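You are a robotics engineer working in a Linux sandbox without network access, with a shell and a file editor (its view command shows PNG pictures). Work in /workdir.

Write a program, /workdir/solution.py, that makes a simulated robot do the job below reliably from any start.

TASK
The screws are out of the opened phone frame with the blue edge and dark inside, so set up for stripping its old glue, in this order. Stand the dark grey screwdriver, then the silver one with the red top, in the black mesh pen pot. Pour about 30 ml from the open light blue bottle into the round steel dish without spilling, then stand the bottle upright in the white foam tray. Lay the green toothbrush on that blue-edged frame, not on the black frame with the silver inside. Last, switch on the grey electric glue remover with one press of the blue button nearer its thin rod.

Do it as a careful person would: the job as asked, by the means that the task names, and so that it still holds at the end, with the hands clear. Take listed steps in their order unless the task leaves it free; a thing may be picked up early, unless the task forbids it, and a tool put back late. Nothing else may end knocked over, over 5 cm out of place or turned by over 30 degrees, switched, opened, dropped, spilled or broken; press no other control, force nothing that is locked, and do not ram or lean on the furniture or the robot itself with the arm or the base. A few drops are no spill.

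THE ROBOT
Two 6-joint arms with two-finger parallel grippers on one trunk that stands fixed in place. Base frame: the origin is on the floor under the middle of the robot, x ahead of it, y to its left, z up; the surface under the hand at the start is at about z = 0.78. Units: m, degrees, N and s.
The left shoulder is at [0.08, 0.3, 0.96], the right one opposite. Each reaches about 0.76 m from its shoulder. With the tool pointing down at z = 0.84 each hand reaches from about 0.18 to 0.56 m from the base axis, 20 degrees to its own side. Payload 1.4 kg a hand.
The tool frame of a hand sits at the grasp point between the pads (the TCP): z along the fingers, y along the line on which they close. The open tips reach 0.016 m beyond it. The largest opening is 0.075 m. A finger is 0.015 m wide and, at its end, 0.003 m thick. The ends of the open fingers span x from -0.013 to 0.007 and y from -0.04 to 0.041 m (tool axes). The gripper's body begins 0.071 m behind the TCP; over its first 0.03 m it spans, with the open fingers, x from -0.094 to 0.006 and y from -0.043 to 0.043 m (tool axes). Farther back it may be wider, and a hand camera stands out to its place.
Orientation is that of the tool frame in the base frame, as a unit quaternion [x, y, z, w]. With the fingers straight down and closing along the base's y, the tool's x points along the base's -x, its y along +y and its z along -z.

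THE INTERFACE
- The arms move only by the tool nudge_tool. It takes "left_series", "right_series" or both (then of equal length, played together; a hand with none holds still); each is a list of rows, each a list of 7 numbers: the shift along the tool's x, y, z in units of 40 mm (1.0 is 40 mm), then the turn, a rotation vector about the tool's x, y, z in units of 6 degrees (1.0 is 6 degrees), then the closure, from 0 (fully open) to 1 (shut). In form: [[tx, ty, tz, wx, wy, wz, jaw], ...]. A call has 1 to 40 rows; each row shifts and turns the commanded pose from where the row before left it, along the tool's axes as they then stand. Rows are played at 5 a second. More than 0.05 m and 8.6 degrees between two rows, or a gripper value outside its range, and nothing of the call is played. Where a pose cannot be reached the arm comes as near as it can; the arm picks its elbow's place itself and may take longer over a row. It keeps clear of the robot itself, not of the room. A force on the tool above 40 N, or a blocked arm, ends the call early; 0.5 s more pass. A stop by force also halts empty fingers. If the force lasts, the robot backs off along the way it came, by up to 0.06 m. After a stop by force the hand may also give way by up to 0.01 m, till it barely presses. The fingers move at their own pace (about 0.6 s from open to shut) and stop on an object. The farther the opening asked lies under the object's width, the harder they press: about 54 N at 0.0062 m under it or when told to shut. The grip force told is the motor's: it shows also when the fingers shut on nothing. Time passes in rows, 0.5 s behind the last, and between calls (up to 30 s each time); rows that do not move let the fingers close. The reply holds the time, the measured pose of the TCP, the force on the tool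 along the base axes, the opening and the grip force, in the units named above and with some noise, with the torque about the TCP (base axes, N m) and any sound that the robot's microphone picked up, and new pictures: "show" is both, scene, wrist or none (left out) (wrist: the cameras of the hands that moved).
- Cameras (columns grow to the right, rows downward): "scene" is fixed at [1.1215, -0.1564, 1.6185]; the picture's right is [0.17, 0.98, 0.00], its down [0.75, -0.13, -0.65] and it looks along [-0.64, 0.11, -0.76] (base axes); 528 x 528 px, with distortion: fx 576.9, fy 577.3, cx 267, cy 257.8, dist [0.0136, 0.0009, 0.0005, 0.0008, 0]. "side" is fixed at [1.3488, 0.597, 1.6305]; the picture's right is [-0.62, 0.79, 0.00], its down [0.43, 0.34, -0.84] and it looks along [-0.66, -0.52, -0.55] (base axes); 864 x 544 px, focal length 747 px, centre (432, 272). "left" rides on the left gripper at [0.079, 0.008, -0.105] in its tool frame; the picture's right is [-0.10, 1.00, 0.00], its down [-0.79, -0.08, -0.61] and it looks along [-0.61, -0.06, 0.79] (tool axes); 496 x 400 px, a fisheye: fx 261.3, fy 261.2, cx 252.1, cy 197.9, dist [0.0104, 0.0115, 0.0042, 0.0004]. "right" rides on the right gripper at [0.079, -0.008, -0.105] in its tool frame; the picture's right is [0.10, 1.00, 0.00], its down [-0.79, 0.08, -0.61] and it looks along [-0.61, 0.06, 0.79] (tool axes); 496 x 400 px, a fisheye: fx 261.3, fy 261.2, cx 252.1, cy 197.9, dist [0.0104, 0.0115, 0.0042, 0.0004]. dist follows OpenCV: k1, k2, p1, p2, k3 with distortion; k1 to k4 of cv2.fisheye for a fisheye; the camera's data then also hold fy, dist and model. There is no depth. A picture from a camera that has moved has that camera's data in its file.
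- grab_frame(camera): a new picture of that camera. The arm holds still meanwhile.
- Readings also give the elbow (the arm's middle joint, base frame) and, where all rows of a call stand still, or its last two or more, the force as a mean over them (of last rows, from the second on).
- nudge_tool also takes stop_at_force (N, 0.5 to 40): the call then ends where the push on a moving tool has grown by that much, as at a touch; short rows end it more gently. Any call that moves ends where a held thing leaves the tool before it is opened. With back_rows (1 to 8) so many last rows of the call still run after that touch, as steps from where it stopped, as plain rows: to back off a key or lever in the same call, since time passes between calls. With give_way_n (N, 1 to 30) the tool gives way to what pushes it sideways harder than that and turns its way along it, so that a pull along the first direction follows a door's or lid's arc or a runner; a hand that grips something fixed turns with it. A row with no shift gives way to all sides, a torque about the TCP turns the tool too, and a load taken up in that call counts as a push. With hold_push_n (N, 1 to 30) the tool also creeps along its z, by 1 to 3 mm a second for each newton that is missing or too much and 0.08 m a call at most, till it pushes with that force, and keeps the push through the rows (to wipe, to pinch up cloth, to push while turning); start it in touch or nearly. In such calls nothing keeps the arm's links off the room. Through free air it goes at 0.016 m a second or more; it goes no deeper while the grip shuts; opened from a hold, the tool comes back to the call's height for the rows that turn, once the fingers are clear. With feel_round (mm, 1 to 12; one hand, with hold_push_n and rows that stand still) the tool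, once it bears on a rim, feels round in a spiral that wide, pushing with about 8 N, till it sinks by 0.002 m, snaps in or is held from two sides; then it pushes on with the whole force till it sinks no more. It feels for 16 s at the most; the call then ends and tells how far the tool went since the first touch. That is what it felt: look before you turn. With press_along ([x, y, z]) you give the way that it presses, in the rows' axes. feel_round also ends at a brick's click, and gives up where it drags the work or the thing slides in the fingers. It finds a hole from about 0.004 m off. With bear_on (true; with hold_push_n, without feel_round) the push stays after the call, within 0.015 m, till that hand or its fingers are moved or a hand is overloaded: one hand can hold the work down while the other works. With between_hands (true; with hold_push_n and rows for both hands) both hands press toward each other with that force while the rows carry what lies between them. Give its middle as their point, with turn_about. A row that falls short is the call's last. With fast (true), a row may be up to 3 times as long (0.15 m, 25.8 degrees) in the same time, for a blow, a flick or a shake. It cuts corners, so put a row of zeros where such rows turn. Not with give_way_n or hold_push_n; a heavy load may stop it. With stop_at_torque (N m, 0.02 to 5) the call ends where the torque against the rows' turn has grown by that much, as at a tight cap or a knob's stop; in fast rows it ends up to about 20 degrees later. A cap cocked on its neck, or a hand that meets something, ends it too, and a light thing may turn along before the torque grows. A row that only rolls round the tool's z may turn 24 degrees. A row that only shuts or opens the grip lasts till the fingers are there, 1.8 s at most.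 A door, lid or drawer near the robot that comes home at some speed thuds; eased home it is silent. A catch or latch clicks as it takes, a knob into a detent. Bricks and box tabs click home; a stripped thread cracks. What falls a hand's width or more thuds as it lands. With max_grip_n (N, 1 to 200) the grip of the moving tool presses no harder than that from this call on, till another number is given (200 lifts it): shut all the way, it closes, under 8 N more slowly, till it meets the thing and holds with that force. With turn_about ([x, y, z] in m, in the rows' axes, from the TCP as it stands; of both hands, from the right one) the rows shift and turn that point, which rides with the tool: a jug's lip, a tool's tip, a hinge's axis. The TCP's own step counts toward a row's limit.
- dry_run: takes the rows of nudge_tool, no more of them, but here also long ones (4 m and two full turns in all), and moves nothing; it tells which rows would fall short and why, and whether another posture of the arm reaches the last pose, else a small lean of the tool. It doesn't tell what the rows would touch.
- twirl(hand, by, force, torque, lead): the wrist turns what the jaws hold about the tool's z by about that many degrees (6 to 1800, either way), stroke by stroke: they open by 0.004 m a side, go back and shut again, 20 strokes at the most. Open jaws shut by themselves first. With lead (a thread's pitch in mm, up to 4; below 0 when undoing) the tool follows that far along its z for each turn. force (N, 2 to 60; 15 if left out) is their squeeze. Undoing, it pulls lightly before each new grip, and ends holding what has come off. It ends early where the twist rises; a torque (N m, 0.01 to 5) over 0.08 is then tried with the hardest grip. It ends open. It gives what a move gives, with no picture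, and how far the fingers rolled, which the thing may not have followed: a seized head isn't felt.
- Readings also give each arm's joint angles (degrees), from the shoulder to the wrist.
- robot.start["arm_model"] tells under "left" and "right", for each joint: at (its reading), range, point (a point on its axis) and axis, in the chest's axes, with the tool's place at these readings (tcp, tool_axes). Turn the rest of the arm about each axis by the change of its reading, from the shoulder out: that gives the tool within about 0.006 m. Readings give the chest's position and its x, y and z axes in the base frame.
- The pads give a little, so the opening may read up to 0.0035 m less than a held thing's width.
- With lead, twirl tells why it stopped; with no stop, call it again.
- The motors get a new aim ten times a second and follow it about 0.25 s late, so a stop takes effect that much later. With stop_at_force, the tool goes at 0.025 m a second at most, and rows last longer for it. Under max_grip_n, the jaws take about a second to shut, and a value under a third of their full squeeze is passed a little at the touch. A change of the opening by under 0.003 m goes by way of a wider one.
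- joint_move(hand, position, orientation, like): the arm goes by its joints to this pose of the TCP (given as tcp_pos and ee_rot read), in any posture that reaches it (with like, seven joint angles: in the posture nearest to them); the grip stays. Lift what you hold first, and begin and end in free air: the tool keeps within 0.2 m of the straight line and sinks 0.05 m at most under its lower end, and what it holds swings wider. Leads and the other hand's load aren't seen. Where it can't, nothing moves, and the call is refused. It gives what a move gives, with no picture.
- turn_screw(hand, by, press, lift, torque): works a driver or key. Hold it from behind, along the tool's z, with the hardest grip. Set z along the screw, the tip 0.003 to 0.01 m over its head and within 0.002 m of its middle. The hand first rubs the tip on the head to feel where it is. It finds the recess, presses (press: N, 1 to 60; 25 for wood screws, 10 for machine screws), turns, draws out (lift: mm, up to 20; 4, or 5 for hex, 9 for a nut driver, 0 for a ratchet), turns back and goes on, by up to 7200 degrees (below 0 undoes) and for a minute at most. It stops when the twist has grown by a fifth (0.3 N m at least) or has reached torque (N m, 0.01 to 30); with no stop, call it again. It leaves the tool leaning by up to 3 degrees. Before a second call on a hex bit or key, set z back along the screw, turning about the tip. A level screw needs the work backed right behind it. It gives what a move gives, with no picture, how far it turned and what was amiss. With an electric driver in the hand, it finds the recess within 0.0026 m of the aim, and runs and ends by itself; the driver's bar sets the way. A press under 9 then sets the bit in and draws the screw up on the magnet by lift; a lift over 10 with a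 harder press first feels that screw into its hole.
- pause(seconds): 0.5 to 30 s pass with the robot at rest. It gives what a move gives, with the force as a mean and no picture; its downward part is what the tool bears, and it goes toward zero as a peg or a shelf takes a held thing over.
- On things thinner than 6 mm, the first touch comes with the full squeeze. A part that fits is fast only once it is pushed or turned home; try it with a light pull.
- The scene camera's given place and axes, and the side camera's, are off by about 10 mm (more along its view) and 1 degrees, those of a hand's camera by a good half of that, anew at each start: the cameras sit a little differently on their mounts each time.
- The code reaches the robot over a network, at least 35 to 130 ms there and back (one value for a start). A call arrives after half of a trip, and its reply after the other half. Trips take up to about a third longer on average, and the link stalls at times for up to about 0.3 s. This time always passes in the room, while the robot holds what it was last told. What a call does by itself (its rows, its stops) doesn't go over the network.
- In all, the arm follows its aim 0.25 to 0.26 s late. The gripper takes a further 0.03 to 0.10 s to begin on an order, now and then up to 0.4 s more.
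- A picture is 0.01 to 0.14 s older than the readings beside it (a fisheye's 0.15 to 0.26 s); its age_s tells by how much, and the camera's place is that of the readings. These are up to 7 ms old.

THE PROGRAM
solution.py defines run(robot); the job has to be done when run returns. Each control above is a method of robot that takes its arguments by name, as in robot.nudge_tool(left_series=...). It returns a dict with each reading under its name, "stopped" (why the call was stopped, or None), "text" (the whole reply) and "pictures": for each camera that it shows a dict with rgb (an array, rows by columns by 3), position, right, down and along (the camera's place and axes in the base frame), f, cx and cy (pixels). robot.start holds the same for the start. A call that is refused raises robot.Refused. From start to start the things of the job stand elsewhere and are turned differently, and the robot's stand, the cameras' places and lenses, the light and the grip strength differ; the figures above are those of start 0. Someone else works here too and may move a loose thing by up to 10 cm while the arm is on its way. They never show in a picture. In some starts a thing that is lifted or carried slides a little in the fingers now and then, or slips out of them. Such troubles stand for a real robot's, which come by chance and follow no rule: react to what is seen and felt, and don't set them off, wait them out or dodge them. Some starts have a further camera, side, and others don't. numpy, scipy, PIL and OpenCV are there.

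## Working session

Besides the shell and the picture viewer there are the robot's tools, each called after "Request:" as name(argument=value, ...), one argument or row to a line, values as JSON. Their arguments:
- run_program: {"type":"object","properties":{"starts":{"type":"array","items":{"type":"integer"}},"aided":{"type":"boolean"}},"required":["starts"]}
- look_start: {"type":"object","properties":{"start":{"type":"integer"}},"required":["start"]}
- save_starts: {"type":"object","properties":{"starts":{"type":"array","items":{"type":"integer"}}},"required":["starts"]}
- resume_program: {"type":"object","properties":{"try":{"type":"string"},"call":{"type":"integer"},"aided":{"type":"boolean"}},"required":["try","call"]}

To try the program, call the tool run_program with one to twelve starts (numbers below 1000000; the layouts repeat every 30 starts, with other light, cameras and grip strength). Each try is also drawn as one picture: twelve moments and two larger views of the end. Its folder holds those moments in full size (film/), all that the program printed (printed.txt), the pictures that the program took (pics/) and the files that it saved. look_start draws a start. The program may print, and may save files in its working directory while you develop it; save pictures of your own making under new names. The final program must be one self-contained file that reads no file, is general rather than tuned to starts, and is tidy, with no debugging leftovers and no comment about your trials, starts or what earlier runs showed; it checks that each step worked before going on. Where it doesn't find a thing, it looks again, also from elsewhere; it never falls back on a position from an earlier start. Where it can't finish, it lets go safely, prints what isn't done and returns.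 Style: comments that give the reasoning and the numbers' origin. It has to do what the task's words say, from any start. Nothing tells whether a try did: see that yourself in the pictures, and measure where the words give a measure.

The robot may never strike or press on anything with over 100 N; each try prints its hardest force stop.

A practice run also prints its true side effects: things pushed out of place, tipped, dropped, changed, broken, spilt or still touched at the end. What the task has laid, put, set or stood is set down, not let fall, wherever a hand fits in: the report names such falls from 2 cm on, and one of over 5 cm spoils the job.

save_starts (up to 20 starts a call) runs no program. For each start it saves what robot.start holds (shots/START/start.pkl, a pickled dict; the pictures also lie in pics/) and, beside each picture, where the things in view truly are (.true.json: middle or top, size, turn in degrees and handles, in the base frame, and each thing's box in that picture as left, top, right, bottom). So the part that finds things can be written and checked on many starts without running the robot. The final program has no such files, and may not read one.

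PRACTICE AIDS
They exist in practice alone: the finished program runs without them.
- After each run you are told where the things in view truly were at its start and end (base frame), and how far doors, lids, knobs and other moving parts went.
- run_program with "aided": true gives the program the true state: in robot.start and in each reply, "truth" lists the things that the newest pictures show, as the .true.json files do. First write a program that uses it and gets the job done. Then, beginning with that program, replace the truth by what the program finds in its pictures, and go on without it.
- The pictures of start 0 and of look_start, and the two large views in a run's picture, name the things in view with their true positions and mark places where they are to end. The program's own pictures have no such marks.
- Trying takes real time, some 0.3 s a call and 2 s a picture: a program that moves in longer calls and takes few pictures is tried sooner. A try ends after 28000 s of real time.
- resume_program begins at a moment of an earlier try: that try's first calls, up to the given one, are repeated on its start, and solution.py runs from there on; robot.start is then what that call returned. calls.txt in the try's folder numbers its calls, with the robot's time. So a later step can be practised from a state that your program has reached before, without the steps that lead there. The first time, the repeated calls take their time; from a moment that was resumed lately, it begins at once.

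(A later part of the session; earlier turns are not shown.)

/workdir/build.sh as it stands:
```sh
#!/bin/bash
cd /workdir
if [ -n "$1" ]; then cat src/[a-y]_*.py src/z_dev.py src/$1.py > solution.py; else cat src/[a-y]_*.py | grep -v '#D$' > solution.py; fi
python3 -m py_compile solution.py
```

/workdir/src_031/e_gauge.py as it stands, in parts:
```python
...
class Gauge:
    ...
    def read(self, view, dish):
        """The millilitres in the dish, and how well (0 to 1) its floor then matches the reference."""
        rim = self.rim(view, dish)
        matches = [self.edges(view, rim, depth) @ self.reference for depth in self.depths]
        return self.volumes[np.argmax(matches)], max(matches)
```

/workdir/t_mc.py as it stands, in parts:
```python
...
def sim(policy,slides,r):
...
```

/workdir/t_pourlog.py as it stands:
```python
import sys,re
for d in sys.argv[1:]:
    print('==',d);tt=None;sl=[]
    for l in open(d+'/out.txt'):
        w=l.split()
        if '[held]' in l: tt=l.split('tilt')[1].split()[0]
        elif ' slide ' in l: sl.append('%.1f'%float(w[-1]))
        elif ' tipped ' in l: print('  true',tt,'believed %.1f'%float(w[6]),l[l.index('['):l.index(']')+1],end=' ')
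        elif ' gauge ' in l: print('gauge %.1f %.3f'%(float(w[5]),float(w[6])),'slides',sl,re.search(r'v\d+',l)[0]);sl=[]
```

```bash
cd /workdir; cat > t_mc2.py <<'E'
exec(open('t_mc.py').read().split("for name,p in")[0])
def mk(acc,short,late,bonus,two):
    def p(am,t):
        m=30-am[-1]
        if m<(acc if t<late else 5): return None
        dry=t and am[-1]<am[-2]+1.5
        if two: dry=dry and (m>6 or t>1 and am[-1]<am[-3]+1.5)
        return min((m-short+bonus*dry)/4.6,3.5)
    return p
for k in [(2.5,0,9,3,0),(2.5,1,9,3,0),(2.5,1,14,3,0),(2,1,14,3,0),(2,1,14,2,0),(2,1.5,14,2.5,0),(2,0.5,14,2,0),(2.5,0,14,2,0),(2,1,14,3,1)]:
    s=str(k).ljust(22);p=mk(*k)
    for sl in (0,1):
        r=np.random.default_rng(0);o=np.array([sim(p,sl,r) for _ in range(6000)]);e=o[:,0]-30
        s+=' | mean %.1f sd %.1f <25 %.3f >35 %.3f >37.5 %.3f n %.1f x %.3f'%(e.mean(),e.std(),(e<-5).mean(),(e>5).mean(),(e>7.5).mean(),o[:,1].mean(),(o[:,1]==20).mean())
    print(s)
E
python3 t_mc2.py
```

```text
(2.5, 0, 9, 3, 0)      | mean 0.7 sd 2.4 <25 0.003 >35 0.048 >37.5 0.007 n 3.7 x 0.000 | mean -0.3 sd 3.0 <25 0.059 >35 0.041 >37.5 0.006 n 7.2 x 0.012
(2.5, 1, 9, 3, 0)      | mean 0.2 sd 2.3 <25 0.004 >35 0.033 >37.5 0.005 n 3.8 x 0.000 | mean -1.0 sd 3.0 <25 0.091 >35 0.023 >37.5 0.003 n 7.6 x 0.025
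(2.5, 1, 14, 3, 0)     | mean 0.2 sd 2.3 <25 0.004 >35 0.033 >37.5 0.005 n 3.8 x 0.000 | mean -0.8 sd 3.0 <25 0.079 >35 0.026 >37.5 0.004 n 8.1 x 0.032
(2, 1, 14, 3, 0)       | mean 0.5 sd 2.3 <25 0.002 >35 0.041 >37.5 0.004 n 3.9 x 0.000 | mean -0.7 sd 2.9 <25 0.070 >35 0.027 >37.5 0.004 n 8.4 x 0.028
(2, 1, 14, 2, 0)       | mean 0.4 sd 2.2 <25 0.002 >35 0.028 >37.5 0.002 n 3.9 x 0.000 | mean -1.0 sd 3.0 <25 0.093 >35 0.016 >37.5 0.001 n 8.6 x 0.042
(2, 1.5, 14, 2.5, 0)   | mean 0.3 sd 2.2 <25 0.003 >35 0.029 >37.5 0.003 n 4.1 x 0.000 | mean -1.3 sd 3.0 <25 0.105 >35 0.015 >37.5 0.001 n 8.9 x 0.045
(2, 0.5, 14, 2, 0)     | mean 0.6 sd 2.3 <25 0.002 >35 0.037 >37.5 0.004 n 3.9 x 0.000 | mean -0.6 sd 2.9 <25 0.073 >35 0.025 >37.5 0.003 n 8.3 x 0.031
(2.5, 0, 14, 2, 0)     | mean 0.6 sd 2.4 <25 0.003 >35 0.041 >37.5 0.005 n 3.7 x 0.000 | mean -0.4 sd 3.0 <25 0.063 >35 0.036 >37.5 0.005 n 7.8 x 0.028
(2, 1, 14, 3, 1)       | mean 0.3 sd 2.1 <25 0.002 >35 0.023 >37.5 0.002 n 4.0 x 0.000 | mean -0.9 sd 2.9 <25 0.079 >35 0.019 >37.5 0.003 n 8.5 x 0.031
```

```bash
cd /workdir; ./build.sh z_full
```

```text
(no output)
```

Request:
run_program(
  starts=[91,95,96,101,102,103,104,106],
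  aided=true,
)

```text
start 91: the program ran to its end; ended at 647 s after 330 calls; force stops 0; side effects: none; picture: runs/032_start91/film.png
truly, at the start (base frame, m): grey precision screwdriver middle [0.395, 0.214, 0.787], turned 125.0 degrees; pen pot middle [0.48, 0.07, 0.829], turned -90.0 degrees; silver precision screwdriver middle [0.486, 0.312, 0.786], turned -148.0 degrees; alcohol bottle middle [0.626, -0.231, 0.841], turned -179.0 degrees; steel screw dish middle [0.611, -0.138, 0.792], turned 6.0 degrees; foam screen tray top [0.72, -0.27, 0.784], turned -90.0 degrees; cleaning toothbrush middle [0.528, 0.218, 0.786], turned -56.0 degrees; blue phone frame middle [0.448, -0.08, 0.786], turned -123.0 degrees; glue remover power button middle [0.454, -0.171, 0.807], slid to -0.0 (shut 0.0, open 0.002); black phone frame middle [0.433, -0.344, 0.784], turned -90.0 degrees; contact cleaner can middle [0.446, -0.447, 0.896], turned 154.0 degrees; glue remover speed button middle [0.413, -0.173, 0.807], slid to -0.0 (shut 0.0, open 0.002); peeled screen film middle [0.511, -0.263, 0.78], its own corners [[0.436, -0.217, 0.78], [0.428, -0.283, 0.78], [0.588, -0.315, 0.78], [0.591, -0.243, 0.781]], 100% lying open; electric glue remover middle [0.421, -0.173, 0.794], turned 3.0 degrees; screen glue tube middle [0.517, 0.366, 0.79], turned -138.0 degrees; grey screwdriver swivel top middle [0.429, 0.165, 0.789], turned to -0.0 degrees (shut 0.0, open 360.0)
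truly, at the end (base frame, m): grey precision screwdriver middle [0.481, 0.077, 0.829], turned 117.0 degrees; pen pot middle [0.48, 0.069, 0.829], turned -90.0 degrees; silver precision screwdriver middle [0.47, 0.061, 0.838], turned 125.0 degrees; alcohol bottle middle [0.716, -0.244, 0.845], turned 159.0 degrees; steel screw dish middle [0.611, -0.138, 0.792], turned 6.0 degrees; foam screen tray top [0.72, -0.27, 0.784], turned -90.0 degrees; cleaning toothbrush middle [0.445, -0.082, 0.795], turned -28.0 degrees; blue phone frame middle [0.448, -0.08, 0.786], turned -123.0 degrees; glue remover power button middle [0.454, -0.171, 0.807], slid to -0.0 (shut 0.0, open 0.002); contact cleaner spray button middle [0.446, -0.447, 1.021], slid to -0.0 (shut 0.0, open 0.002); contact cleaner can middle [0.446, -0.447, 0.896], turned 154.0 degrees; glue remover speed button middle [0.413, -0.173, 0.807], slid to -0.0 (shut 0.0, open 0.002); black phone frame middle [0.433, -0.344, 0.784], turned -90.0 degrees; electric glue remover middle [0.421, -0.173, 0.794], turned 3.0 degrees; phone middle [0.445, 0.46, 0.784], turned -82.0 degrees; peeled screen film middle [0.511, -0.263, 0.78], its own corners [[0.436, -0.217, 0.78], [0.428, -0.282, 0.78], [0.588, -0.315, 0.78], [0.591, -0.243, 0.781]], 100% lying open
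truly, parts that move: glue remover power button slides from 0 (shut) to 2 (open) mm: -0 at the start, -0 to 1.1 on the way, -0 at the end; glue remover speed button slides from 0 (shut) to 2 (open) mm: -0 at the start, -0 to -0 on the way, -0 at the end; grey screwdriver swivel top turns from 0 (shut) to 360 (open) degrees: -0 at the start, -0.5 to 4.4 on the way, 4.4 at the end; contact cleaner spray button slides from 0 (shut) to 2 (open) mm: -0 at the start, -0 to -0 on the way, -0 at the end; screen heater dial turns from 0 (shut) to 180 (open) degrees: 0 at the start, 0 to 0 on the way, 0 at the end; silver screwdriver swivel top turns from 0 (shut) to 360 (open) degrees: -0 at the start, -0 to 0.9 on the way, 0.7 at the end; tweezers spring leg turns from 0 (shut) to 3 (open) degrees: -0 at the start, -0 to -0 on the way, -0 at the end; glue remover rod turns from 0 (shut) to 360 (open) degrees: 0 at the start, 0 to 27315.9 on the way, 27315.9 at the end
The dish holds about 28 ml.
Done: get to know the bench
Done: find the things
Done: stand the dark grey screwdriver in the pen pot
Done: stand the silver screwdriver in the pen pot
Done: pour 30 ml into the steel dish
Done: stand the bottle in the foam tray
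Done: lay the toothbrush on the blue-edged frame
Done: switch on the glue remover

start 95: the program ran to its end; ended at 741 s after 400 calls; force stops 0; side effects: none; picture: runs/032_start95/film.png
truly, at the start (base frame, m): grey precision screwdriver middle [0.395, 0.214, 0.787], turned 125.0 degrees; pen pot middle [0.401, 0.098, 0.829], turned 5.0 degrees; silver precision screwdriver middle [0.486, 0.312, 0.786], turned -148.0 degrees; alcohol bottle middle [0.637, -0.267, 0.841], turned 0.0 degrees; steel screw dish middle [0.61, -0.131, 0.792], turned 82.0 degrees; foam screen tray top [0.72, -0.27, 0.784], turned -90.0 degrees; cleaning toothbrush middle [0.528, 0.218, 0.786], turned -56.0 degrees; blue phone frame middle [0.448, -0.08, 0.786], turned -123.0 degrees; glue remover power button middle [0.454, -0.171, 0.807], slid to -0.0 (shut 0.0, open 0.002); black phone frame middle [0.433, -0.344, 0.784], turned -90.0 degrees; glue remover speed button middle [0.413, -0.173, 0.807], slid to -0.0 (shut 0.0, open 0.002); contact cleaner can middle [0.446, -0.447, 0.896], turned 154.0 degrees; electric glue remover middle [0.421, -0.173, 0.794], turned 3.0 degrees; peeled screen film middle [0.511, -0.263, 0.78], its own corners [[0.436, -0.217, 0.78], [0.428, -0.283, 0.78], [0.588, -0.315, 0.78], [0.591, -0.243, 0.781]], 100% lying open; screen glue tube middle [0.517, 0.366, 0.79], turned -138.0 degrees; grey screwdriver swivel top middle [0.429, 0.165, 0.789], turned to -0.0 degrees (shut 0.0, open 360.0)
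truly, at the end (base frame, m): grey precision screwdriver middle [0.396, 0.1, 0.829], turned -179.0 degrees; pen pot middle [0.402, 0.098, 0.829], turned 5.0 degrees; silver precision screwdriver middle [0.406, 0.083, 0.838], turned -171.0 degrees; alcohol bottle middle [0.713, -0.241, 0.845], turned 3.0 degrees; steel screw dish middle [0.61, -0.131, 0.792], turned 82.0 degrees; foam screen tray top [0.72, -0.27, 0.784], turned -90.0 degrees; cleaning toothbrush middle [0.453, -0.084, 0.795], turned -28.0 degrees; blue phone frame middle [0.448, -0.08, 0.786], turned -123.0 degrees; glue remover power button middle [0.454, -0.171, 0.807], slid to -0.0 (shut 0.0, open 0.002); contact cleaner spray button middle [0.446, -0.447, 1.021], slid to -0.0 (shut 0.0, open 0.002); contact cleaner can middle [0.446, -0.447, 0.896], turned 154.0 degrees; grey screwdriver swivel top middle [0.428, 0.101, 0.879], turned to -0.1 degrees (shut 0.0, open 360.0); silver screwdriver swivel top middle [0.442, 0.088, 0.896], turned to -2.0 degrees (shut 0.0, open 360.0); glue remover speed button middle [0.413, -0.173, 0.807], slid to -0.0 (shut 0.0, open 0.002); black phone frame middle [0.433, -0.344, 0.784], turned -90.0 degrees; electric glue remover middle [0.421, -0.172, 0.794], turned 3.0 degrees
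truly, parts that move: glue remover power button slides from 0 (shut) to 2 (open) mm: -0 at the start, -0 to 1.5 on the way, -0 at the end; glue remover speed button slides from 0 (shut) to 2 (open) mm: -0 at the start, -0 to -0 on the way, -0 at the end; grey screwdriver swivel top turns from 0 (shut) to 360 (open) degrees: -0 at the start, -3 to 1 on the way, -0.1 at the end; glue remover rod turns from 0 (shut) to 360 (open) degrees: 0 at the start, 0 to 29983.2 on the way, 29983.2 at the end; contact cleaner spray button slides from 0 (shut) to 2 (open) mm: -0 at the start, -0 to -0 on the way, -0 at the end; tweezers spring leg turns from 0 (shut) to 3 (open) degrees: -0 at the start, -0 to -0 on the way, -0 at the end; screen heater dial turns from 0 (shut) to 180 (open) degrees: 0 at the start, 0 to 0 on the way, 0 at the end; silver screwdriver swivel top turns from 0 (shut) to 360 (open) degrees: -0 at the start, -2 to -0 on the way, -2 at the end
Could not stand the dark grey screwdriver in the pen pot: the left arm did not finish its move (stopped in row 1 (left hand): the held thing left the tool; the commanded pose is now the measured one).
The dish holds about 32 ml.
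Done: get to know the bench
Done: find the things
Done: stand the dark grey screwdriver in the pen pot
Done: stand the silver screwdriver in the pen pot
Done: pour 30 ml into the steel dish
Done: stand the bottle in the foam tray
Done: lay the toothbrush on the blue-edged frame
Done: switch on the glue remover

start 96: the program ran to its end; ended at 630 s after 321 calls; force stops 0; side effects: none; picture: runs/032_start96/film.png
truly, at the start (base frame, m): grey precision screwdriver middle [0.395, 0.164, 0.787], turned 125.0 degrees; pen pot middle [0.461, 0.011, 0.829], turned 180.0 degrees; silver precision screwdriver middle [0.486, 0.262, 0.786], turned -148.0 degrees; alcohol bottle middle [0.636, -0.313, 0.841], turned 82.0 degrees; steel screw dish middle [0.64, -0.17, 0.792], turned -90.0 degrees; foam screen tray top [0.72, -0.32, 0.784], turned -90.0 degrees; cleaning toothbrush middle [0.528, 0.168, 0.786], turned -56.0 degrees; blue phone frame middle [0.448, -0.13, 0.786], turned -123.0 degrees; glue remover speed button middle [0.413, -0.223, 0.807], slid to -0.0 (shut 0.0, open 0.002); electric glue remover middle [0.421, -0.223, 0.794], turned 3.0 degrees; black phone frame middle [0.433, -0.394, 0.784], turned -90.0 degrees; screen glue tube middle [0.517, 0.316, 0.79], turned -138.0 degrees; phone middle [0.445, 0.41, 0.784], turned -82.0 degrees; peeled screen film middle [0.511, -0.313, 0.78], its own corners [[0.436, -0.267, 0.78], [0.428, -0.333, 0.78], [0.588, -0.365, 0.78], [0.591, -0.293, 0.781]], 100% lying open; silver screwdriver swivel top middle [0.544, 0.297, 0.789], turned to -0.0 degrees (shut 0.0, open 360.0); glue remover rod middle [0.524, -0.217, 0.794], turned to 0.0 degrees (shut 0.0, open 360.0)
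truly, at the end (base frame, m): grey precision screwdriver middle [0.456, 0.014, 0.829], turned 177.0 degrees; pen pot middle [0.462, 0.011, 0.829], turned -180.0 degrees; silver precision screwdriver middle [0.462, 0.001, 0.837], turned 174.0 degrees; alcohol bottle middle [0.714, -0.295, 0.845], turned 117.0 degrees; steel screw dish middle [0.64, -0.17, 0.792], turned -90.0 degrees; foam screen tray top [0.72, -0.32, 0.784], turned -90.0 degrees; cleaning toothbrush middle [0.428, -0.116, 0.795], turned -31.0 degrees; blue phone frame middle [0.448, -0.13, 0.786], turned -123.0 degrees; glue remover power button middle [0.454, -0.221, 0.807], slid to -0.0 (shut 0.0, open 0.002); contact cleaner spray button middle [0.446, -0.497, 1.021], slid to -0.0 (shut 0.0, open 0.002); contact cleaner can middle [0.446, -0.497, 0.896], turned 154.0 degrees; glue remover speed button middle [0.413, -0.223, 0.807], slid to -0.0 (shut 0.0, open 0.002); electric glue remover middle [0.421, -0.223, 0.794], turned 3.0 degrees; black phone frame middle [0.433, -0.394, 0.784], turned -90.0 degrees; phone middle [0.445, 0.41, 0.784], turned -82.0 degrees; screen glue tube middle [0.516, 0.318, 0.79], turned -139.0 degrees
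truly, parts that move: glue remover speed button slides from 0 (shut) to 2 (open) mm: -0 at the start, -0 to -0 on the way, -0 at the end; silver screwdriver swivel top turns from 0 (shut) to 360 (open) degrees: -0 at the start, -0.7 to -0 on the way, -0 at the end; glue remover rod turns from 0 (shut) to 360 (open) degrees: 0 at the start, 0 to 24323.6 on the way, 24323.6 at the end; contact cleaner spray button slides from 0 (shut) to 2 (open) mm: -0 at the start, -0 to -0 on the way, -0 at the end; grey screwdriver swivel top turns from 0 (shut) to 360 (open) degrees: -0 at the start, -0 to 4.1 on the way, 4.1 at the end; screen heater dial turns from 0 (shut) to 180 (open) degrees: 0 at the start, 0 to 0 on the way, 0 at the end; glue remover power button slides from 0 (shut) to 2 (open) mm: -0 at the start, -0 to 1.1 on the way, -0 at the end; screen heater switch turns from -9 (shut) to 9 (open) degrees: -9 at the start, -9 to -9 on the way, -9 at the end
The dish holds about 29 ml.
Done: get to know the bench
Done: find the things
Done: stand the dark grey screwdriver in the pen pot
Done: stand the silver screwdriver in the pen pot
Done: pour 30 ml into the steel dish
Done: stand the bottle in the foam tray
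Done: lay the toothbrush on the blue-edged frame
Done: switch on the glue remover

start 101: the program ran to its end; ended at 653 s after 340 calls; force stops 0; side effects: none; picture: runs/032_start101/film.png
truly, at the start (base frame, m): grey precision screwdriver middle [0.395, 0.214, 0.787], turned 125.0 degrees; pen pot middle [0.455, 0.062, 0.829], turned 14.0 degrees; silver precision screwdriver middle [0.486, 0.312, 0.786], turned -148.0 degrees; alcohol bottle middle [0.619, -0.258, 0.841], turned 30.0 degrees; steel screw dish middle [0.64, -0.12, 0.792], turned -90.0 degrees; foam screen tray top [0.72, -0.27, 0.784], turned -90.0 degrees; cleaning toothbrush middle [0.528, 0.218, 0.786], turned -56.0 degrees; blue phone frame middle [0.448, -0.08, 0.786], turned -123.0 degrees; glue remover power button middle [0.454, -0.171, 0.807], slid to -0.0 (shut 0.0, open 0.002); black phone frame middle [0.433, -0.344, 0.784], turned -90.0 degrees; glue remover speed button middle [0.413, -0.173, 0.807], slid to -0.0 (shut 0.0, open 0.002); contact cleaner can middle [0.446, -0.447, 0.896], turned 154.0 degrees; electric glue remover middle [0.421, -0.173, 0.794], turned 3.0 degrees; peeled screen film middle [0.511, -0.263, 0.78], its own corners [[0.436, -0.217, 0.78], [0.428, -0.283, 0.78], [0.588, -0.315, 0.78], [0.591, -0.243, 0.781]], 100% lying open; grey screwdriver swivel top middle [0.429, 0.165, 0.789], turned to -0.0 degrees (shut 0.0, open 360.0); screen glue tube middle [0.517, 0.366, 0.79], turned -138.0 degrees
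truly, at the end (base frame, m): grey precision screwdriver middle [0.464, 0.057, 0.833], turned 139.0 degrees; pen pot middle [0.455, 0.061, 0.829], turned 14.0 degrees; silver precision screwdriver middle [0.45, 0.061, 0.837], turned 77.0 degrees; alcohol bottle middle [0.718, -0.244, 0.845], turned 61.0 degrees; steel screw dish middle [0.64, -0.12, 0.792], turned -90.0 degrees; foam screen tray top [0.72, -0.27, 0.784], turned -90.0 degrees; cleaning toothbrush middle [0.451, -0.084, 0.795], turned -28.0 degrees; blue phone frame middle [0.448, -0.08, 0.786], turned -123.0 degrees; glue remover power button middle [0.454, -0.171, 0.807], slid to -0.0 (shut 0.0, open 0.002); contact cleaner spray button middle [0.446, -0.447, 1.021], slid to -0.0 (shut 0.0, open 0.002); contact cleaner can middle [0.446, -0.447, 0.896], turned 154.0 degrees; glue remover speed button middle [0.413, -0.173, 0.807], slid to -0.0 (shut 0.0, open 0.002); electric glue remover middle [0.421, -0.172, 0.794], turned 3.0 degrees; black phone frame middle [0.433, -0.344, 0.784], turned -90.0 degrees; peeled screen film middle [0.511, -0.263, 0.78], its own corners [[0.436, -0.217, 0.78], [0.428, -0.283, 0.78], [0.588, -0.315, 0.78], [0.591, -0.243, 0.781]], 100% lying open; silver screwdriver swivel top middle [0.441, 0.023, 0.893], turned to -0.7 degrees (shut 0.0, open 360.0)
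truly, parts that move: glue remover power button slides from 0 (shut) to 2 (open) mm: -0 at the start, -0 to 1.1 on the way, -0 at the end; glue remover speed button slides from 0 (shut) to 2 (open) mm: -0 at the start, -0 to -0 on the way, -0 at the end; grey screwdriver swivel top turns from 0 (shut) to 360 (open) degrees: -0 at the start, -0 to 49 on the way, 49 at the end; glue remover rod turns from 0 (shut) to 360 (open) degrees: 0 at the start, 0 to 29336.9 on the way, 29336.9 at the end; contact cleaner spray button slides from 0 (shut) to 2 (open) mm: -0 at the start, -0 to -0 on the way, -0 at the end; silver screwdriver swivel top turns from 0 (shut) to 360 (open) degrees: -0 at the start, -2.1 to -0 on the way, -0.7 at the end; screen heater dial turns from 0 (shut) to 180 (open) degrees: 0 at the start, 0 to 0 on the way, 0 at the end; battery tester button slides from 0 (shut) to 2 (open) mm: -0 at the start, -0 to -0 on the way, -0 at the end
The dish holds about 28 ml.
Done: get to know the bench
Done: find the things
Done: stand the dark grey screwdriver in the pen pot
Done: stand the silver screwdriver in the pen pot
Done: pour 30 ml into the steel dish
Done: stand the bottle in the foam tray
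Done: lay the toothbrush on the blue-edged frame
Done: switch on the glue remover

start 102: the program ran to its end; ended at 633 s after 333 calls; force stops 0; side effects: none; picture: runs/032_start102/film.png
truly, at the start (base frame, m): grey precision screwdriver middle [0.395, 0.264, 0.787], turned 125.0 degrees; pen pot middle [0.402, 0.152, 0.829], turned 20.0 degrees; silver precision screwdriver middle [0.486, 0.362, 0.786], turned -148.0 degrees; alcohol bottle middle [0.637, -0.219, 0.841], turned -11.0 degrees; steel screw dish middle [0.64, -0.07, 0.792], turned -90.0 degrees; foam screen tray top [0.72, -0.22, 0.784], turned -90.0 degrees; cleaning toothbrush middle [0.528, 0.268, 0.786], turned -56.0 degrees; blue phone frame middle [0.448, -0.03, 0.786], turned -123.0 degrees; glue remover power button middle [0.454, -0.121, 0.807], slid to -0.0 (shut 0.0, open 0.002); grey screwdriver swivel top middle [0.429, 0.215, 0.789], turned to -0.0 degrees (shut 0.0, open 360.0); black phone frame middle [0.433, -0.294, 0.784], turned -90.0 degrees; contact cleaner can middle [0.446, -0.397, 0.896], turned 154.0 degrees; screen glue tube middle [0.517, 0.416, 0.79], turned -138.0 degrees; silver screwdriver swivel top middle [0.544, 0.397, 0.789], turned to -0.0 degrees (shut 0.0, open 360.0); contact cleaner spray button middle [0.446, -0.397, 1.021], slid to -0.0 (shut 0.0, open 0.002); SIM card middle [0.584, 0.253, 0.781], turned -90.0 degrees
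truly, at the end (base frame, m): grey precision screwdriver middle [0.493, 0.157, 0.832], turned -167.0 degrees; pen pot middle [0.484, 0.152, 0.829], turned 19.0 degrees; silver precision screwdriver middle [0.485, 0.174, 0.841], turned -178.0 degrees; alcohol bottle middle [0.717, -0.193, 0.845], turned -37.0 degrees; steel screw dish middle [0.64, -0.07, 0.792], turned -90.0 degrees; foam screen tray top [0.72, -0.22, 0.784], turned -90.0 degrees; cleaning toothbrush middle [0.446, -0.031, 0.795], turned -35.0 degrees; blue phone frame middle [0.448, -0.03, 0.786], turned -123.0 degrees; glue remover power button middle [0.454, -0.121, 0.807], slid to -0.0 (shut 0.0, open 0.002); contact cleaner spray button middle [0.446, -0.397, 1.021], slid to -0.0 (shut 0.0, open 0.002); contact cleaner can middle [0.446, -0.397, 0.896], turned 154.0 degrees; silver screwdriver swivel top middle [0.518, 0.175, 0.901], turned to -5.6 degrees (shut 0.0, open 360.0); grey screwdriver swivel top middle [0.518, 0.162, 0.886], turned to -2.2 degrees (shut 0.0, open 360.0); black phone frame middle [0.433, -0.294, 0.784], turned -90.0 degrees; glue remover speed button middle [0.413, -0.123, 0.807], slid to -0.0 (shut 0.0, open 0.002); electric glue remover middle [0.421, -0.122, 0.794], turned 3.0 degrees
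truly, parts that move: glue remover power button slides from 0 (shut) to 2 (open) mm: -0 at the start, -0 to 1.1 on the way, -0 at the end; grey screwdriver swivel top turns from 0 (shut) to 360 (open) degrees: -0 at the start, -3.8 to -0 on the way, -2.2 at the end; silver screwdriver swivel top turns from 0 (shut) to 360 (open) degrees: -0 at the start, -5.6 to -0 on the way, -5.6 at the end; contact cleaner spray button slides from 0 (shut) to 2 (open) mm: -0 at the start, -0 to -0 on the way, -0 at the end; glue remover speed button slides from 0 (shut) to 2 (open) mm: -0 at the start, -0 to -0 on the way, -0 at the end; glue remover rod turns from 0 (shut) to 360 (open) degrees: 0 at the start, 0 to 30433.1 on the way, 30433.1 at the end; screen heater dial turns from 0 (shut) to 180 (open) degrees: 0 at the start, 0 to 0 on the way, 0 at the end; battery tester button slides from 0 (shut) to 2 (open) mm: -0 at the start, -0 to -0 on the way, -0 at the end
The dish holds about 31 ml.
Done: get to know the bench
Done: find the things
Done: stand the dark grey screwdriver in the pen pot
Done: stand the silver screwdriver in the pen pot
Done: pour 30 ml into the steel dish
Done: stand the bottle in the foam tray
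Done: lay the toothbrush on the blue-edged frame
Done: switch on the glue remover

start 103: the program ran to its end; ended at 773 s after 361 calls; force stops 0; side effects: none; picture: runs/032_start103/film.png
truly, at the start (base frame, m): grey precision screwdriver middle [0.345, 0.264, 0.787], turned 125.0 degrees; pen pot middle [0.34, 0.123, 0.829], turned -142.0 degrees; silver precision screwdriver middle [0.436, 0.362, 0.786], turned -148.0 degrees; alcohol bottle middle [0.585, -0.217, 0.841], turned -161.0 degrees; steel screw dish middle [0.59, -0.07, 0.792], turned -90.0 degrees; foam screen tray top [0.67, -0.22, 0.784], turned -90.0 degrees; cleaning toothbrush middle [0.478, 0.268, 0.786], turned -56.0 degrees; blue phone frame middle [0.398, -0.03, 0.786], turned -123.0 degrees; glue remover power button middle [0.404, -0.121, 0.807], slid to -0.0 (shut 0.0, open 0.002); alcohol bottle cap middle [0.53, -0.27, 0.788], turned -90.0 degrees; grey screwdriver swivel top middle [0.379, 0.215, 0.789], turned to -0.0 degrees (shut 0.0, open 360.0); peeled screen film middle [0.461, -0.213, 0.78], its own corners [[0.386, -0.167, 0.78], [0.378, -0.233, 0.78], [0.538, -0.265, 0.78], [0.541, -0.193, 0.781]], 100% lying open; opening pick middle [0.593, -0.269, 0.78], turned 60.0 degrees; contact cleaner can middle [0.396, -0.397, 0.896], turned 154.0 degrees; opening pick middle [0.602, -0.309, 0.78], turned -70.0 degrees; black phone frame middle [0.383, -0.294, 0.784], turned -90.0 degrees
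truly, at the end (base frame, m): grey precision screwdriver middle [0.338, 0.123, 0.831], turned 101.0 degrees; pen pot middle [0.34, 0.122, 0.829], turned -142.0 degrees; silver precision screwdriver middle [0.357, 0.121, 0.839], turned 94.0 degrees; alcohol bottle middle [0.668, -0.193, 0.845], turned -149.0 degrees; steel screw dish middle [0.59, -0.07, 0.792], turned -90.0 degrees; foam screen tray top [0.67, -0.22, 0.784], turned -90.0 degrees; cleaning toothbrush middle [0.398, -0.029, 0.795], turned -28.0 degrees; blue phone frame middle [0.398, -0.03, 0.786], turned -123.0 degrees; glue remover power button middle [0.404, -0.121, 0.807], slid to -0.0 (shut 0.0, open 0.002); contact cleaner spray button middle [0.396, -0.397, 1.021], slid to -0.0 (shut 0.0, open 0.002); contact cleaner can middle [0.396, -0.397, 0.896], turned 154.0 degrees; silver screwdriver swivel top middle [0.359, 0.085, 0.897], turned to -5.2 degrees (shut 0.0, open 360.0); grey screwdriver swivel top middle [0.344, 0.094, 0.882], turned to 0.9 degrees (shut 0.0, open 360.0); black phone frame middle [0.383, -0.294, 0.784], turned -90.0 degrees; glue remover speed button middle [0.363, -0.123, 0.807], slid to -0.0 (shut 0.0, open 0.002); electric glue remover middle [0.371, -0.123, 0.794], turned 3.0 degrees
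truly, parts that move: glue remover power button slides from 0 (shut) to 2 (open) mm: -0 at the start, -0 to 1.1 on the way, -0 at the end; grey screwdriver swivel top turns from 0 (shut) to 360 (open) degrees: -0 at the start, -0.3 to 1.4 on the way, 0.9 at the end; contact cleaner spray button slides from 0 (shut) to 2 (open) mm: -0 at the start, -0 to -0 on the way, -0 at the end; glue remover speed button slides from 0 (shut) to 2 (open) mm: -0 at the start, -0 to -0 on the way, -0 at the end; glue remover rod turns from 0 (shut) to 360 (open) degrees: 0 at the start, 0 to 26148.2 on the way, 26148.2 at the end; silver screwdriver swivel top turns from 0 (shut) to 360 (open) degrees: -0 at the start, -5.4 to -0 on the way, -5.2 at the end; screen heater dial turns from 0 (shut) to 180 (open) degrees: 0 at the start, 0 to 0 on the way, 0 at the end; battery tester button slides from 0 (shut) to 2 (open) mm: -0 at the start, -0 to -0 on the way, -0 at the end
The dish holds about 37 ml.
Done: get to know the bench
Done: find the things
Done: stand the dark grey screwdriver in the pen pot
Done: stand the silver screwdriver in the pen pot
Done: pour 30 ml into the steel dish
Done: stand the bottle in the foam tray
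Done: lay the toothbrush on the blue-edged frame
Done: switch on the glue remover

start 104: the program ran to its end; ended at 742 s after 380 calls; force stops 0; side effects: none; picture: runs/032_start104/film.png
truly, at the start (base frame, m): grey precision screwdriver middle [0.395, 0.164, 0.787], turned 125.0 degrees; pen pot middle [0.462, 0.027, 0.829], turned 85.0 degrees; silver precision screwdriver middle [0.486, 0.262, 0.786], turned -148.0 degrees; alcohol bottle middle [0.624, -0.321, 0.841], turned -12.0 degrees; steel screw dish middle [0.608, -0.178, 0.792], turned -86.0 degrees; foam screen tray top [0.72, -0.32, 0.784], turned -90.0 degrees; cleaning toothbrush middle [0.528, 0.168, 0.786], turned -56.0 degrees; blue phone frame middle [0.448, -0.13, 0.786], turned -123.0 degrees; glue remover power button middle [0.454, -0.221, 0.807], slid to -0.0 (shut 0.0, open 0.002); glue remover speed button middle [0.413, -0.223, 0.807], slid to -0.0 (shut 0.0, open 0.002); electric glue remover middle [0.421, -0.223, 0.794], turned 3.0 degrees; black phone frame middle [0.433, -0.394, 0.784], turned -90.0 degrees; screen glue tube middle [0.517, 0.316, 0.79], turned -138.0 degrees; peeled screen film middle [0.511, -0.313, 0.78], its own corners [[0.436, -0.267, 0.78], [0.428, -0.333, 0.78], [0.588, -0.365, 0.78], [0.591, -0.293, 0.781]], 100% lying open; phone middle [0.445, 0.41, 0.784], turned -82.0 degrees; silver screwdriver swivel top middle [0.544, 0.297, 0.789], turned to -0.0 degrees (shut 0.0, open 360.0)
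truly, at the end (base frame, m): grey precision screwdriver middle [0.473, 0.026, 0.832], turned 178.0 degrees; pen pot middle [0.463, 0.027, 0.829], turned 85.0 degrees; silver precision screwdriver middle [0.464, 0.013, 0.838], turned 178.0 degrees; alcohol bottle middle [0.727, -0.3, 0.845], turned -88.0 degrees; steel screw dish middle [0.608, -0.178, 0.792], turned -86.0 degrees; foam screen tray top [0.72, -0.32, 0.784], turned -90.0 degrees; cleaning toothbrush middle [0.457, -0.134, 0.795], turned -39.0 degrees; blue phone frame middle [0.448, -0.13, 0.786], turned -123.0 degrees; glue remover power button middle [0.454, -0.221, 0.807], slid to -0.0 (shut 0.0, open 0.002); contact cleaner spray button middle [0.446, -0.497, 1.021], slid to -0.0 (shut 0.0, open 0.002); glue remover speed button middle [0.413, -0.223, 0.807], slid to -0.0 (shut 0.0, open 0.002); contact cleaner can middle [0.446, -0.497, 0.896], turned 154.0 degrees; electric glue remover middle [0.421, -0.223, 0.794], turned 3.0 degrees; black phone frame middle [0.433, -0.394, 0.784], turned -90.0 degrees; phone middle [0.445, 0.41, 0.784], turned -82.0 degrees; screen glue tube middle [0.516, 0.316, 0.79], turned -138.0 degrees
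truly, parts that move: glue remover power button slides from 0 (shut) to 2 (open) mm: -0 at the start, -0 to 1.5 on the way, -0 at the end; glue remover speed button slides from 0 (shut) to 2 (open) mm: -0 at the start, -0 to -0 on the way, -0 at the end; silver screwdriver swivel top turns from 0 (shut) to 360 (open) degrees: -0 at the start, -1.8 to -0 on the way, -1.4 at the end; glue remover rod turns from 0 (shut) to 360 (open) degrees: 0 at the start, 0 to 26566 on the way, 26566 at the end; contact cleaner spray button slides from 0 (shut) to 2 (open) mm: -0 at the start, -0 to -0 on the way, -0 at the end; grey screwdriver swivel top turns from 0 (shut) to 360 (open) degrees: -0 at the start, -6.5 to -0 on the way, -6.3 at the end; screen heater dial turns from 0 (shut) to 180 (open) degrees: 0 at the start, 0 to 0 on the way, 0 at the end; screen heater switch turns from -9 (shut) to 9 (open) degrees: -9 at the start, -9 to -9 on the way, -9 at the end
Could not pour 30 ml into the steel dish: the light blue bottle is no longer where it was.
Could not pour 30 ml into the steel dish: the light blue bottle is no longer where it was.
The dish holds about 30 ml.
Done: get to know the bench
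Done: find the things
Done: stand the dark grey screwdriver in the pen pot
Done: stand the silver screwdriver in the pen pot
Done: pour 30 ml into the steel dish
Done: stand the bottle in the foam tray
Done: lay the toothbrush on the blue-edged frame
Done: switch on the glue remover

start 106: the program ran to its end; ended at 636 s after 312 calls; force stops 0; side effects: none; picture: runs/032_start106/film.png
truly, at the start (base frame, m): grey precision screwdriver middle [0.395, 0.214, 0.787], turned 125.0 degrees; pen pot middle [0.465, 0.065, 0.829], turned 18.0 degrees; silver precision screwdriver middle [0.486, 0.312, 0.786], turned -148.0 degrees; alcohol bottle middle [0.637, -0.262, 0.841], turned -20.0 degrees; steel screw dish middle [0.64, -0.12, 0.792], turned -90.0 degrees; foam screen tray top [0.72, -0.27, 0.784], turned -90.0 degrees; cleaning toothbrush middle [0.528, 0.218, 0.786], turned -56.0 degrees; blue phone frame middle [0.448, -0.08, 0.786], turned -123.0 degrees; glue remover power button middle [0.454, -0.171, 0.807], slid to -0.0 (shut 0.0, open 0.002); black phone frame middle [0.433, -0.344, 0.784], turned -90.0 degrees; glue remover speed button middle [0.413, -0.173, 0.807], slid to -0.0 (shut 0.0, open 0.002); contact cleaner can middle [0.446, -0.447, 0.896], turned 154.0 degrees; electric glue remover middle [0.421, -0.173, 0.794], turned 3.0 degrees; peeled screen film middle [0.511, -0.263, 0.78], its own corners [[0.436, -0.217, 0.78], [0.428, -0.283, 0.78], [0.588, -0.315, 0.78], [0.591, -0.243, 0.781]], 100% lying open; grey screwdriver swivel top middle [0.429, 0.165, 0.789], turned to -0.0 degrees (shut 0.0, open 360.0); screen glue tube middle [0.517, 0.366, 0.79], turned -138.0 degrees
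truly, at the end (base frame, m): grey precision screwdriver middle [0.459, 0.061, 0.829], turned 178.0 degrees; pen pot middle [0.465, 0.065, 0.829], turned 18.0 degrees; silver precision screwdriver middle [0.47, 0.079, 0.838], turned 167.0 degrees; alcohol bottle middle [0.719, -0.243, 0.845], turned 13.0 degrees; steel screw dish middle [0.64, -0.12, 0.792], turned -90.0 degrees; foam screen tray top [0.72, -0.27, 0.784], turned -90.0 degrees; cleaning toothbrush middle [0.449, -0.081, 0.795], turned -28.0 degrees; blue phone frame middle [0.448, -0.08, 0.786], turned -123.0 degrees; glue remover power button middle [0.454, -0.171, 0.807], slid to -0.0 (shut 0.0, open 0.002); contact cleaner spray button middle [0.446, -0.447, 1.021], slid to -0.0 (shut 0.0, open 0.002); contact cleaner can middle [0.446, -0.447, 0.896], turned 154.0 degrees; glue remover speed button middle [0.413, -0.173, 0.807], slid to -0.0 (shut 0.0, open 0.002); black phone frame middle [0.433, -0.344, 0.784], turned -90.0 degrees; electric glue remover middle [0.421, -0.172, 0.794], turned 3.0 degrees; silver screwdriver swivel top middle [0.506, 0.071, 0.896], turned to -1.5 degrees (shut 0.0, open 360.0); grey screwdriver swivel top middle [0.491, 0.059, 0.879], turned to -2.3 degrees (shut 0.0, open 360.0)
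truly, parts that move: glue remover power button slides from 0 (shut) to 2 (open) mm: -0 at the start, -0 to 1.3 on the way, -0 at the end; glue remover speed button slides from 0 (shut) to 2 (open) mm: -0 at the start, -0 to -0 on the way, -0 at the end; grey screwdriver swivel top turns from 0 (shut) to 360 (open) degrees: -0 at the start, -2.3 to 1.5 on the way, -2.3 at the end; glue remover rod turns from 0 (shut) to 360 (open) degrees: 0 at the start, 0 to 27337.3 on the way, 27337.3 at the end; contact cleaner spray button slides from 0 (shut) to 2 (open) mm: -0 at the start, -0 to -0 on the way, -0 at the end; screen heater switch turns from -9 (shut) to 9 (open) degrees: -9 at the start, -9 to -9 on the way, -9 at the end; screen heater dial turns from 0 (shut) to 180 (open) degrees: 0 at the start, 0 to 0 on the way, 0 at the end; silver screwdriver swivel top turns from 0 (shut) to 360 (open) degrees: -0 at the start, -1.8 to -0 on the way, -1.5 at the end
The dish holds about 29 ml.
Done: get to know the bench
Done: find the things
Done: stand the dark grey screwdriver in the pen pot
Done: stand the silver screwdriver in the pen pot
Done: pour 30 ml into the steel dish
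Done: stand the bottle in the foam tray
Done: lay the toothbrush on the blue-edged frame
Done: switch on the glue remover
```

```bash
cd /workdir; ls; ls runs | tail -20; wc -l src/*.py final_031.py; python3 t_pourlog.py runs/032_start103
```

```text
__pycache__
ana.py
ana2.py
boxfit.py
build.sh
crop.py
dishcrop.py
ed.py
final_031.py
geo.py
grip.py
gt.pkl
kin.py
mem.txt
mock.py
o0.txt
o1.txt
off.py
p.out
pics
probe.npz
rp.py
runs
sfm.py
sheet.py
shots
solution.py
src
src_028
src_029
src_030
src_031
src_old
start0
t_all.py
t_bcol.py
t_bot.py
t_bv.py
t_cal.py
t_chk.py
t_chk2.py
t_close.py
t_col.py
t_dbg.py
t_det.py
t_dish.py
t_disp.py
t_edge.py
t_edge2.py
t_entry.py
t_false.py
t_fit.py
t_gauge.py
t_gt.py
t_hand.py
t_held.py
t_hm.py
t_hm2.py
t_hm3.py
t_hov.py
t_hov2.py
t_kin.py
t_lev.py
t_lev2.py
t_lev3.py
t_map.py
t_mc.py
t_mc2.py
t_mem.py
t_ortho.py
t_ov.py
t_ov2.py
t_peek.py
t_plan.py
t_pot2.py
t_pot3.py
t_potcrop.py
t_pourlog.py
t_probe.py
t_probe2.py
t_prof.py
t_rect.py
t_sag.py
t_seq.py
t_sl2.py
t_sl3.py
t_sl4.py
t_slide.py
t_stock.py
t_sum.py
t_sur.py
t_sw.py
t_sw2.py
t_sw3.py
t_sw4.py
t_sw5.py
t_tie.py
t_tip.py
t_tone.py
t_top.py
t_tr.py
t_tr2.py
t_tr3.py
t_tr4.py
t_tr5.py
t_tr6.py
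t_tr7.py
t_turn.py
t_turn2.py
t_why.py
tab.py
tab2.py
view
030_start67
030_start69
030_start80
030_start87
031_start100
031_start107
031_start75
031_start90
031_start93
031_start94
031_start97
031_start98
032_start101
032_start102
032_start103
032_start104
032_start106
032_start91
032_start95
032_start96
   217 src/a_geometry.py
   355 src/b_survey.py
   361 src/c_motion.py
   273 src/d_sight.py
   131 src/e_gauge.py
   131 src/f_cell.py
   169 src/g_ways.py
   336 src/h_hands.py
   261 src/i_job.py
    26 src/z_cal.py
    83 src/z_dev.py
     1 src/z_full.py
     4 src/z_noside.py
    14 src/z_p15.py
     7 src/z_res.py
  2207 final_031.py
  4576 total
== runs/032_start103
gauge 0.0 1.000 slides ['0.8', '1.8'] v056
  true 77 believed 83.0 [ 0.005 -0.008  0.091] gauge 0.0 1.000 slides ['-2.9', '-3.1'] v064
  true 78 believed 83.6 [ 0.005 -0.008  0.091] gauge 0.7 1.000 slides ['-0.5', '-4.4'] v072
  true 81 believed 82.8 [ 0.006 -0.007  0.09 ] gauge 1.1 0.998 slides ['-1.6', '0.1'] v080
  true 84 believed 86.1 [ 0.005 -0.008  0.088] gauge 1.4 0.992 slides ['-2.4', '-0.1'] v088
  true 87 believed 89.7 [ 0.005 -0.006  0.089] gauge 9.9 0.994 slides ['-2.4', '-0.6'] v096
  true 91 believed 93.0 [ 0.004 -0.006  0.089] gauge 25.7 0.994 slides ['-0.5', '2.6'] v104
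  true 94 believed 93.7 [ 0.004 -0.006  0.089] gauge 36.7 0.985 slides ['-0.8', '2.1'] v112
```

```bash
cd /workdir; grep -n "SETBACK\|hover\|near" runs/032_start104/out.txt | head -40; echo; grep -n "SETBACK\|hover\|near\|rests" runs/032_start96/out.txt | head -40
```

```text
9:  51   78  383 near pen pot 0.2262 0.7358 0.0007
10:  52   78  386 hover dark grey screwdriver 0.9179 (376.8 162.0 786.8 |125) 0.0033 <v005 left>
18:  66   79  411 near pen pot 0.3076 0.7044 0.0002
27:  84   86  460 near pen pot 0.2538 0.7083 0.0006
28:  85   86  463 hover dark grey screwdriver 0.9270 (392.7 288.7 786.8 |67) 0.0016 <v018 left>
51: 130  108  589 near pen pot 0.3125 0.7152 0.0005
52: 131  108  592 hover silver screwdriver 0.9757 (528.8 299.9 788.5 |-148) 0.0016 <v040 left>
78: 176  135  744 hover light blue bottle 0.9133 (594.3 -325.9 780.0 |0) 0.0201 <v064 right>
79: 176  135  744 SETBACK the light blue bottle is no longer where it was 
85: 194  147  823 near pen pot 0.3163 0.7111 0.0008
86: 195  147  826 hover light blue bottle 0.9021 (599.9 -307.2 780.0 |0) 0.0173 <v071 right>
87: 195  147  826 SETBACK the light blue bottle is no longer where it was 
93: 212  169  911 hover light blue bottle 0.8329 (608.4 -321.3 780.0 |0) 0.0035 <v078 right>
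164: 314  190 1360 near pen pot 0.2538 0.7100 0.0007
165: 315  190 1362 hover green toothbrush 0.9290 (508.0 164.3 786.0 |-65) 0.0086 <v122 left>
172: 330  193 1406 near pen pot 0.2028 0.7150 0.0007
186: 354  199 1465 near pen pot 0.3115 0.7136 0.0006
187: 355  199 1468 hover glue remover 0.9795 (439.6 -219.9 780.0 |3) 0.0019 <v136 right>

7:  49   77  387 near pen pot 0.2183 0.6843 0.0016
8:  50   77  390 hover dark grey screwdriver 0.9349 (389.9 159.8 786.8 |127) 0.0060 <v005 left>
31:  97  104  533 near pen pot 0.3176 0.6811 0.0011
32:  98  104  535 hover silver screwdriver 0.9067 (530.2 303.1 788.5 |-147) 0.0012 <v027 left>
57: 145  139  703 near pen pot 0.2886 0.6573 0.0006
58: 146  139  706 hover light blue bottle 0.9609 (638.5 -296.4 780.0 |0) 0.0058 <v051 right>
137: 248  154 1175 rests light blue bottle 0.8050 (702.8 -271.0 784.0 |0) 0.8705 (714.3 -302.2 780.0 |-89) [-0.031 -0.011] <v093 right>
143: 261  166 1235 near pen pot 0.2582 0.6525 0.0013
144: 262  166 1238 hover green toothbrush 0.9352 (520.9 170.2 786.0 |-54) 0.0033 <v098 left>
153: 274  168 1271 near pen pot 0.1912 0.6437 0.0016
160: 293  171 1312 rests green toothbrush 0.9158 (424.5 -110.1 797.0 |-30) 0.8432 (424.1 -110.6 780.0 |149) [-0.    -0.001] <v109 right>
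166: 301  176 1340 near pen pot 0.2904 0.6513 0.0011
167: 302  176 1343 hover glue remover 0.9835 (454.9 -212.4 780.0 |4) 0.0011 <v112 right>
```

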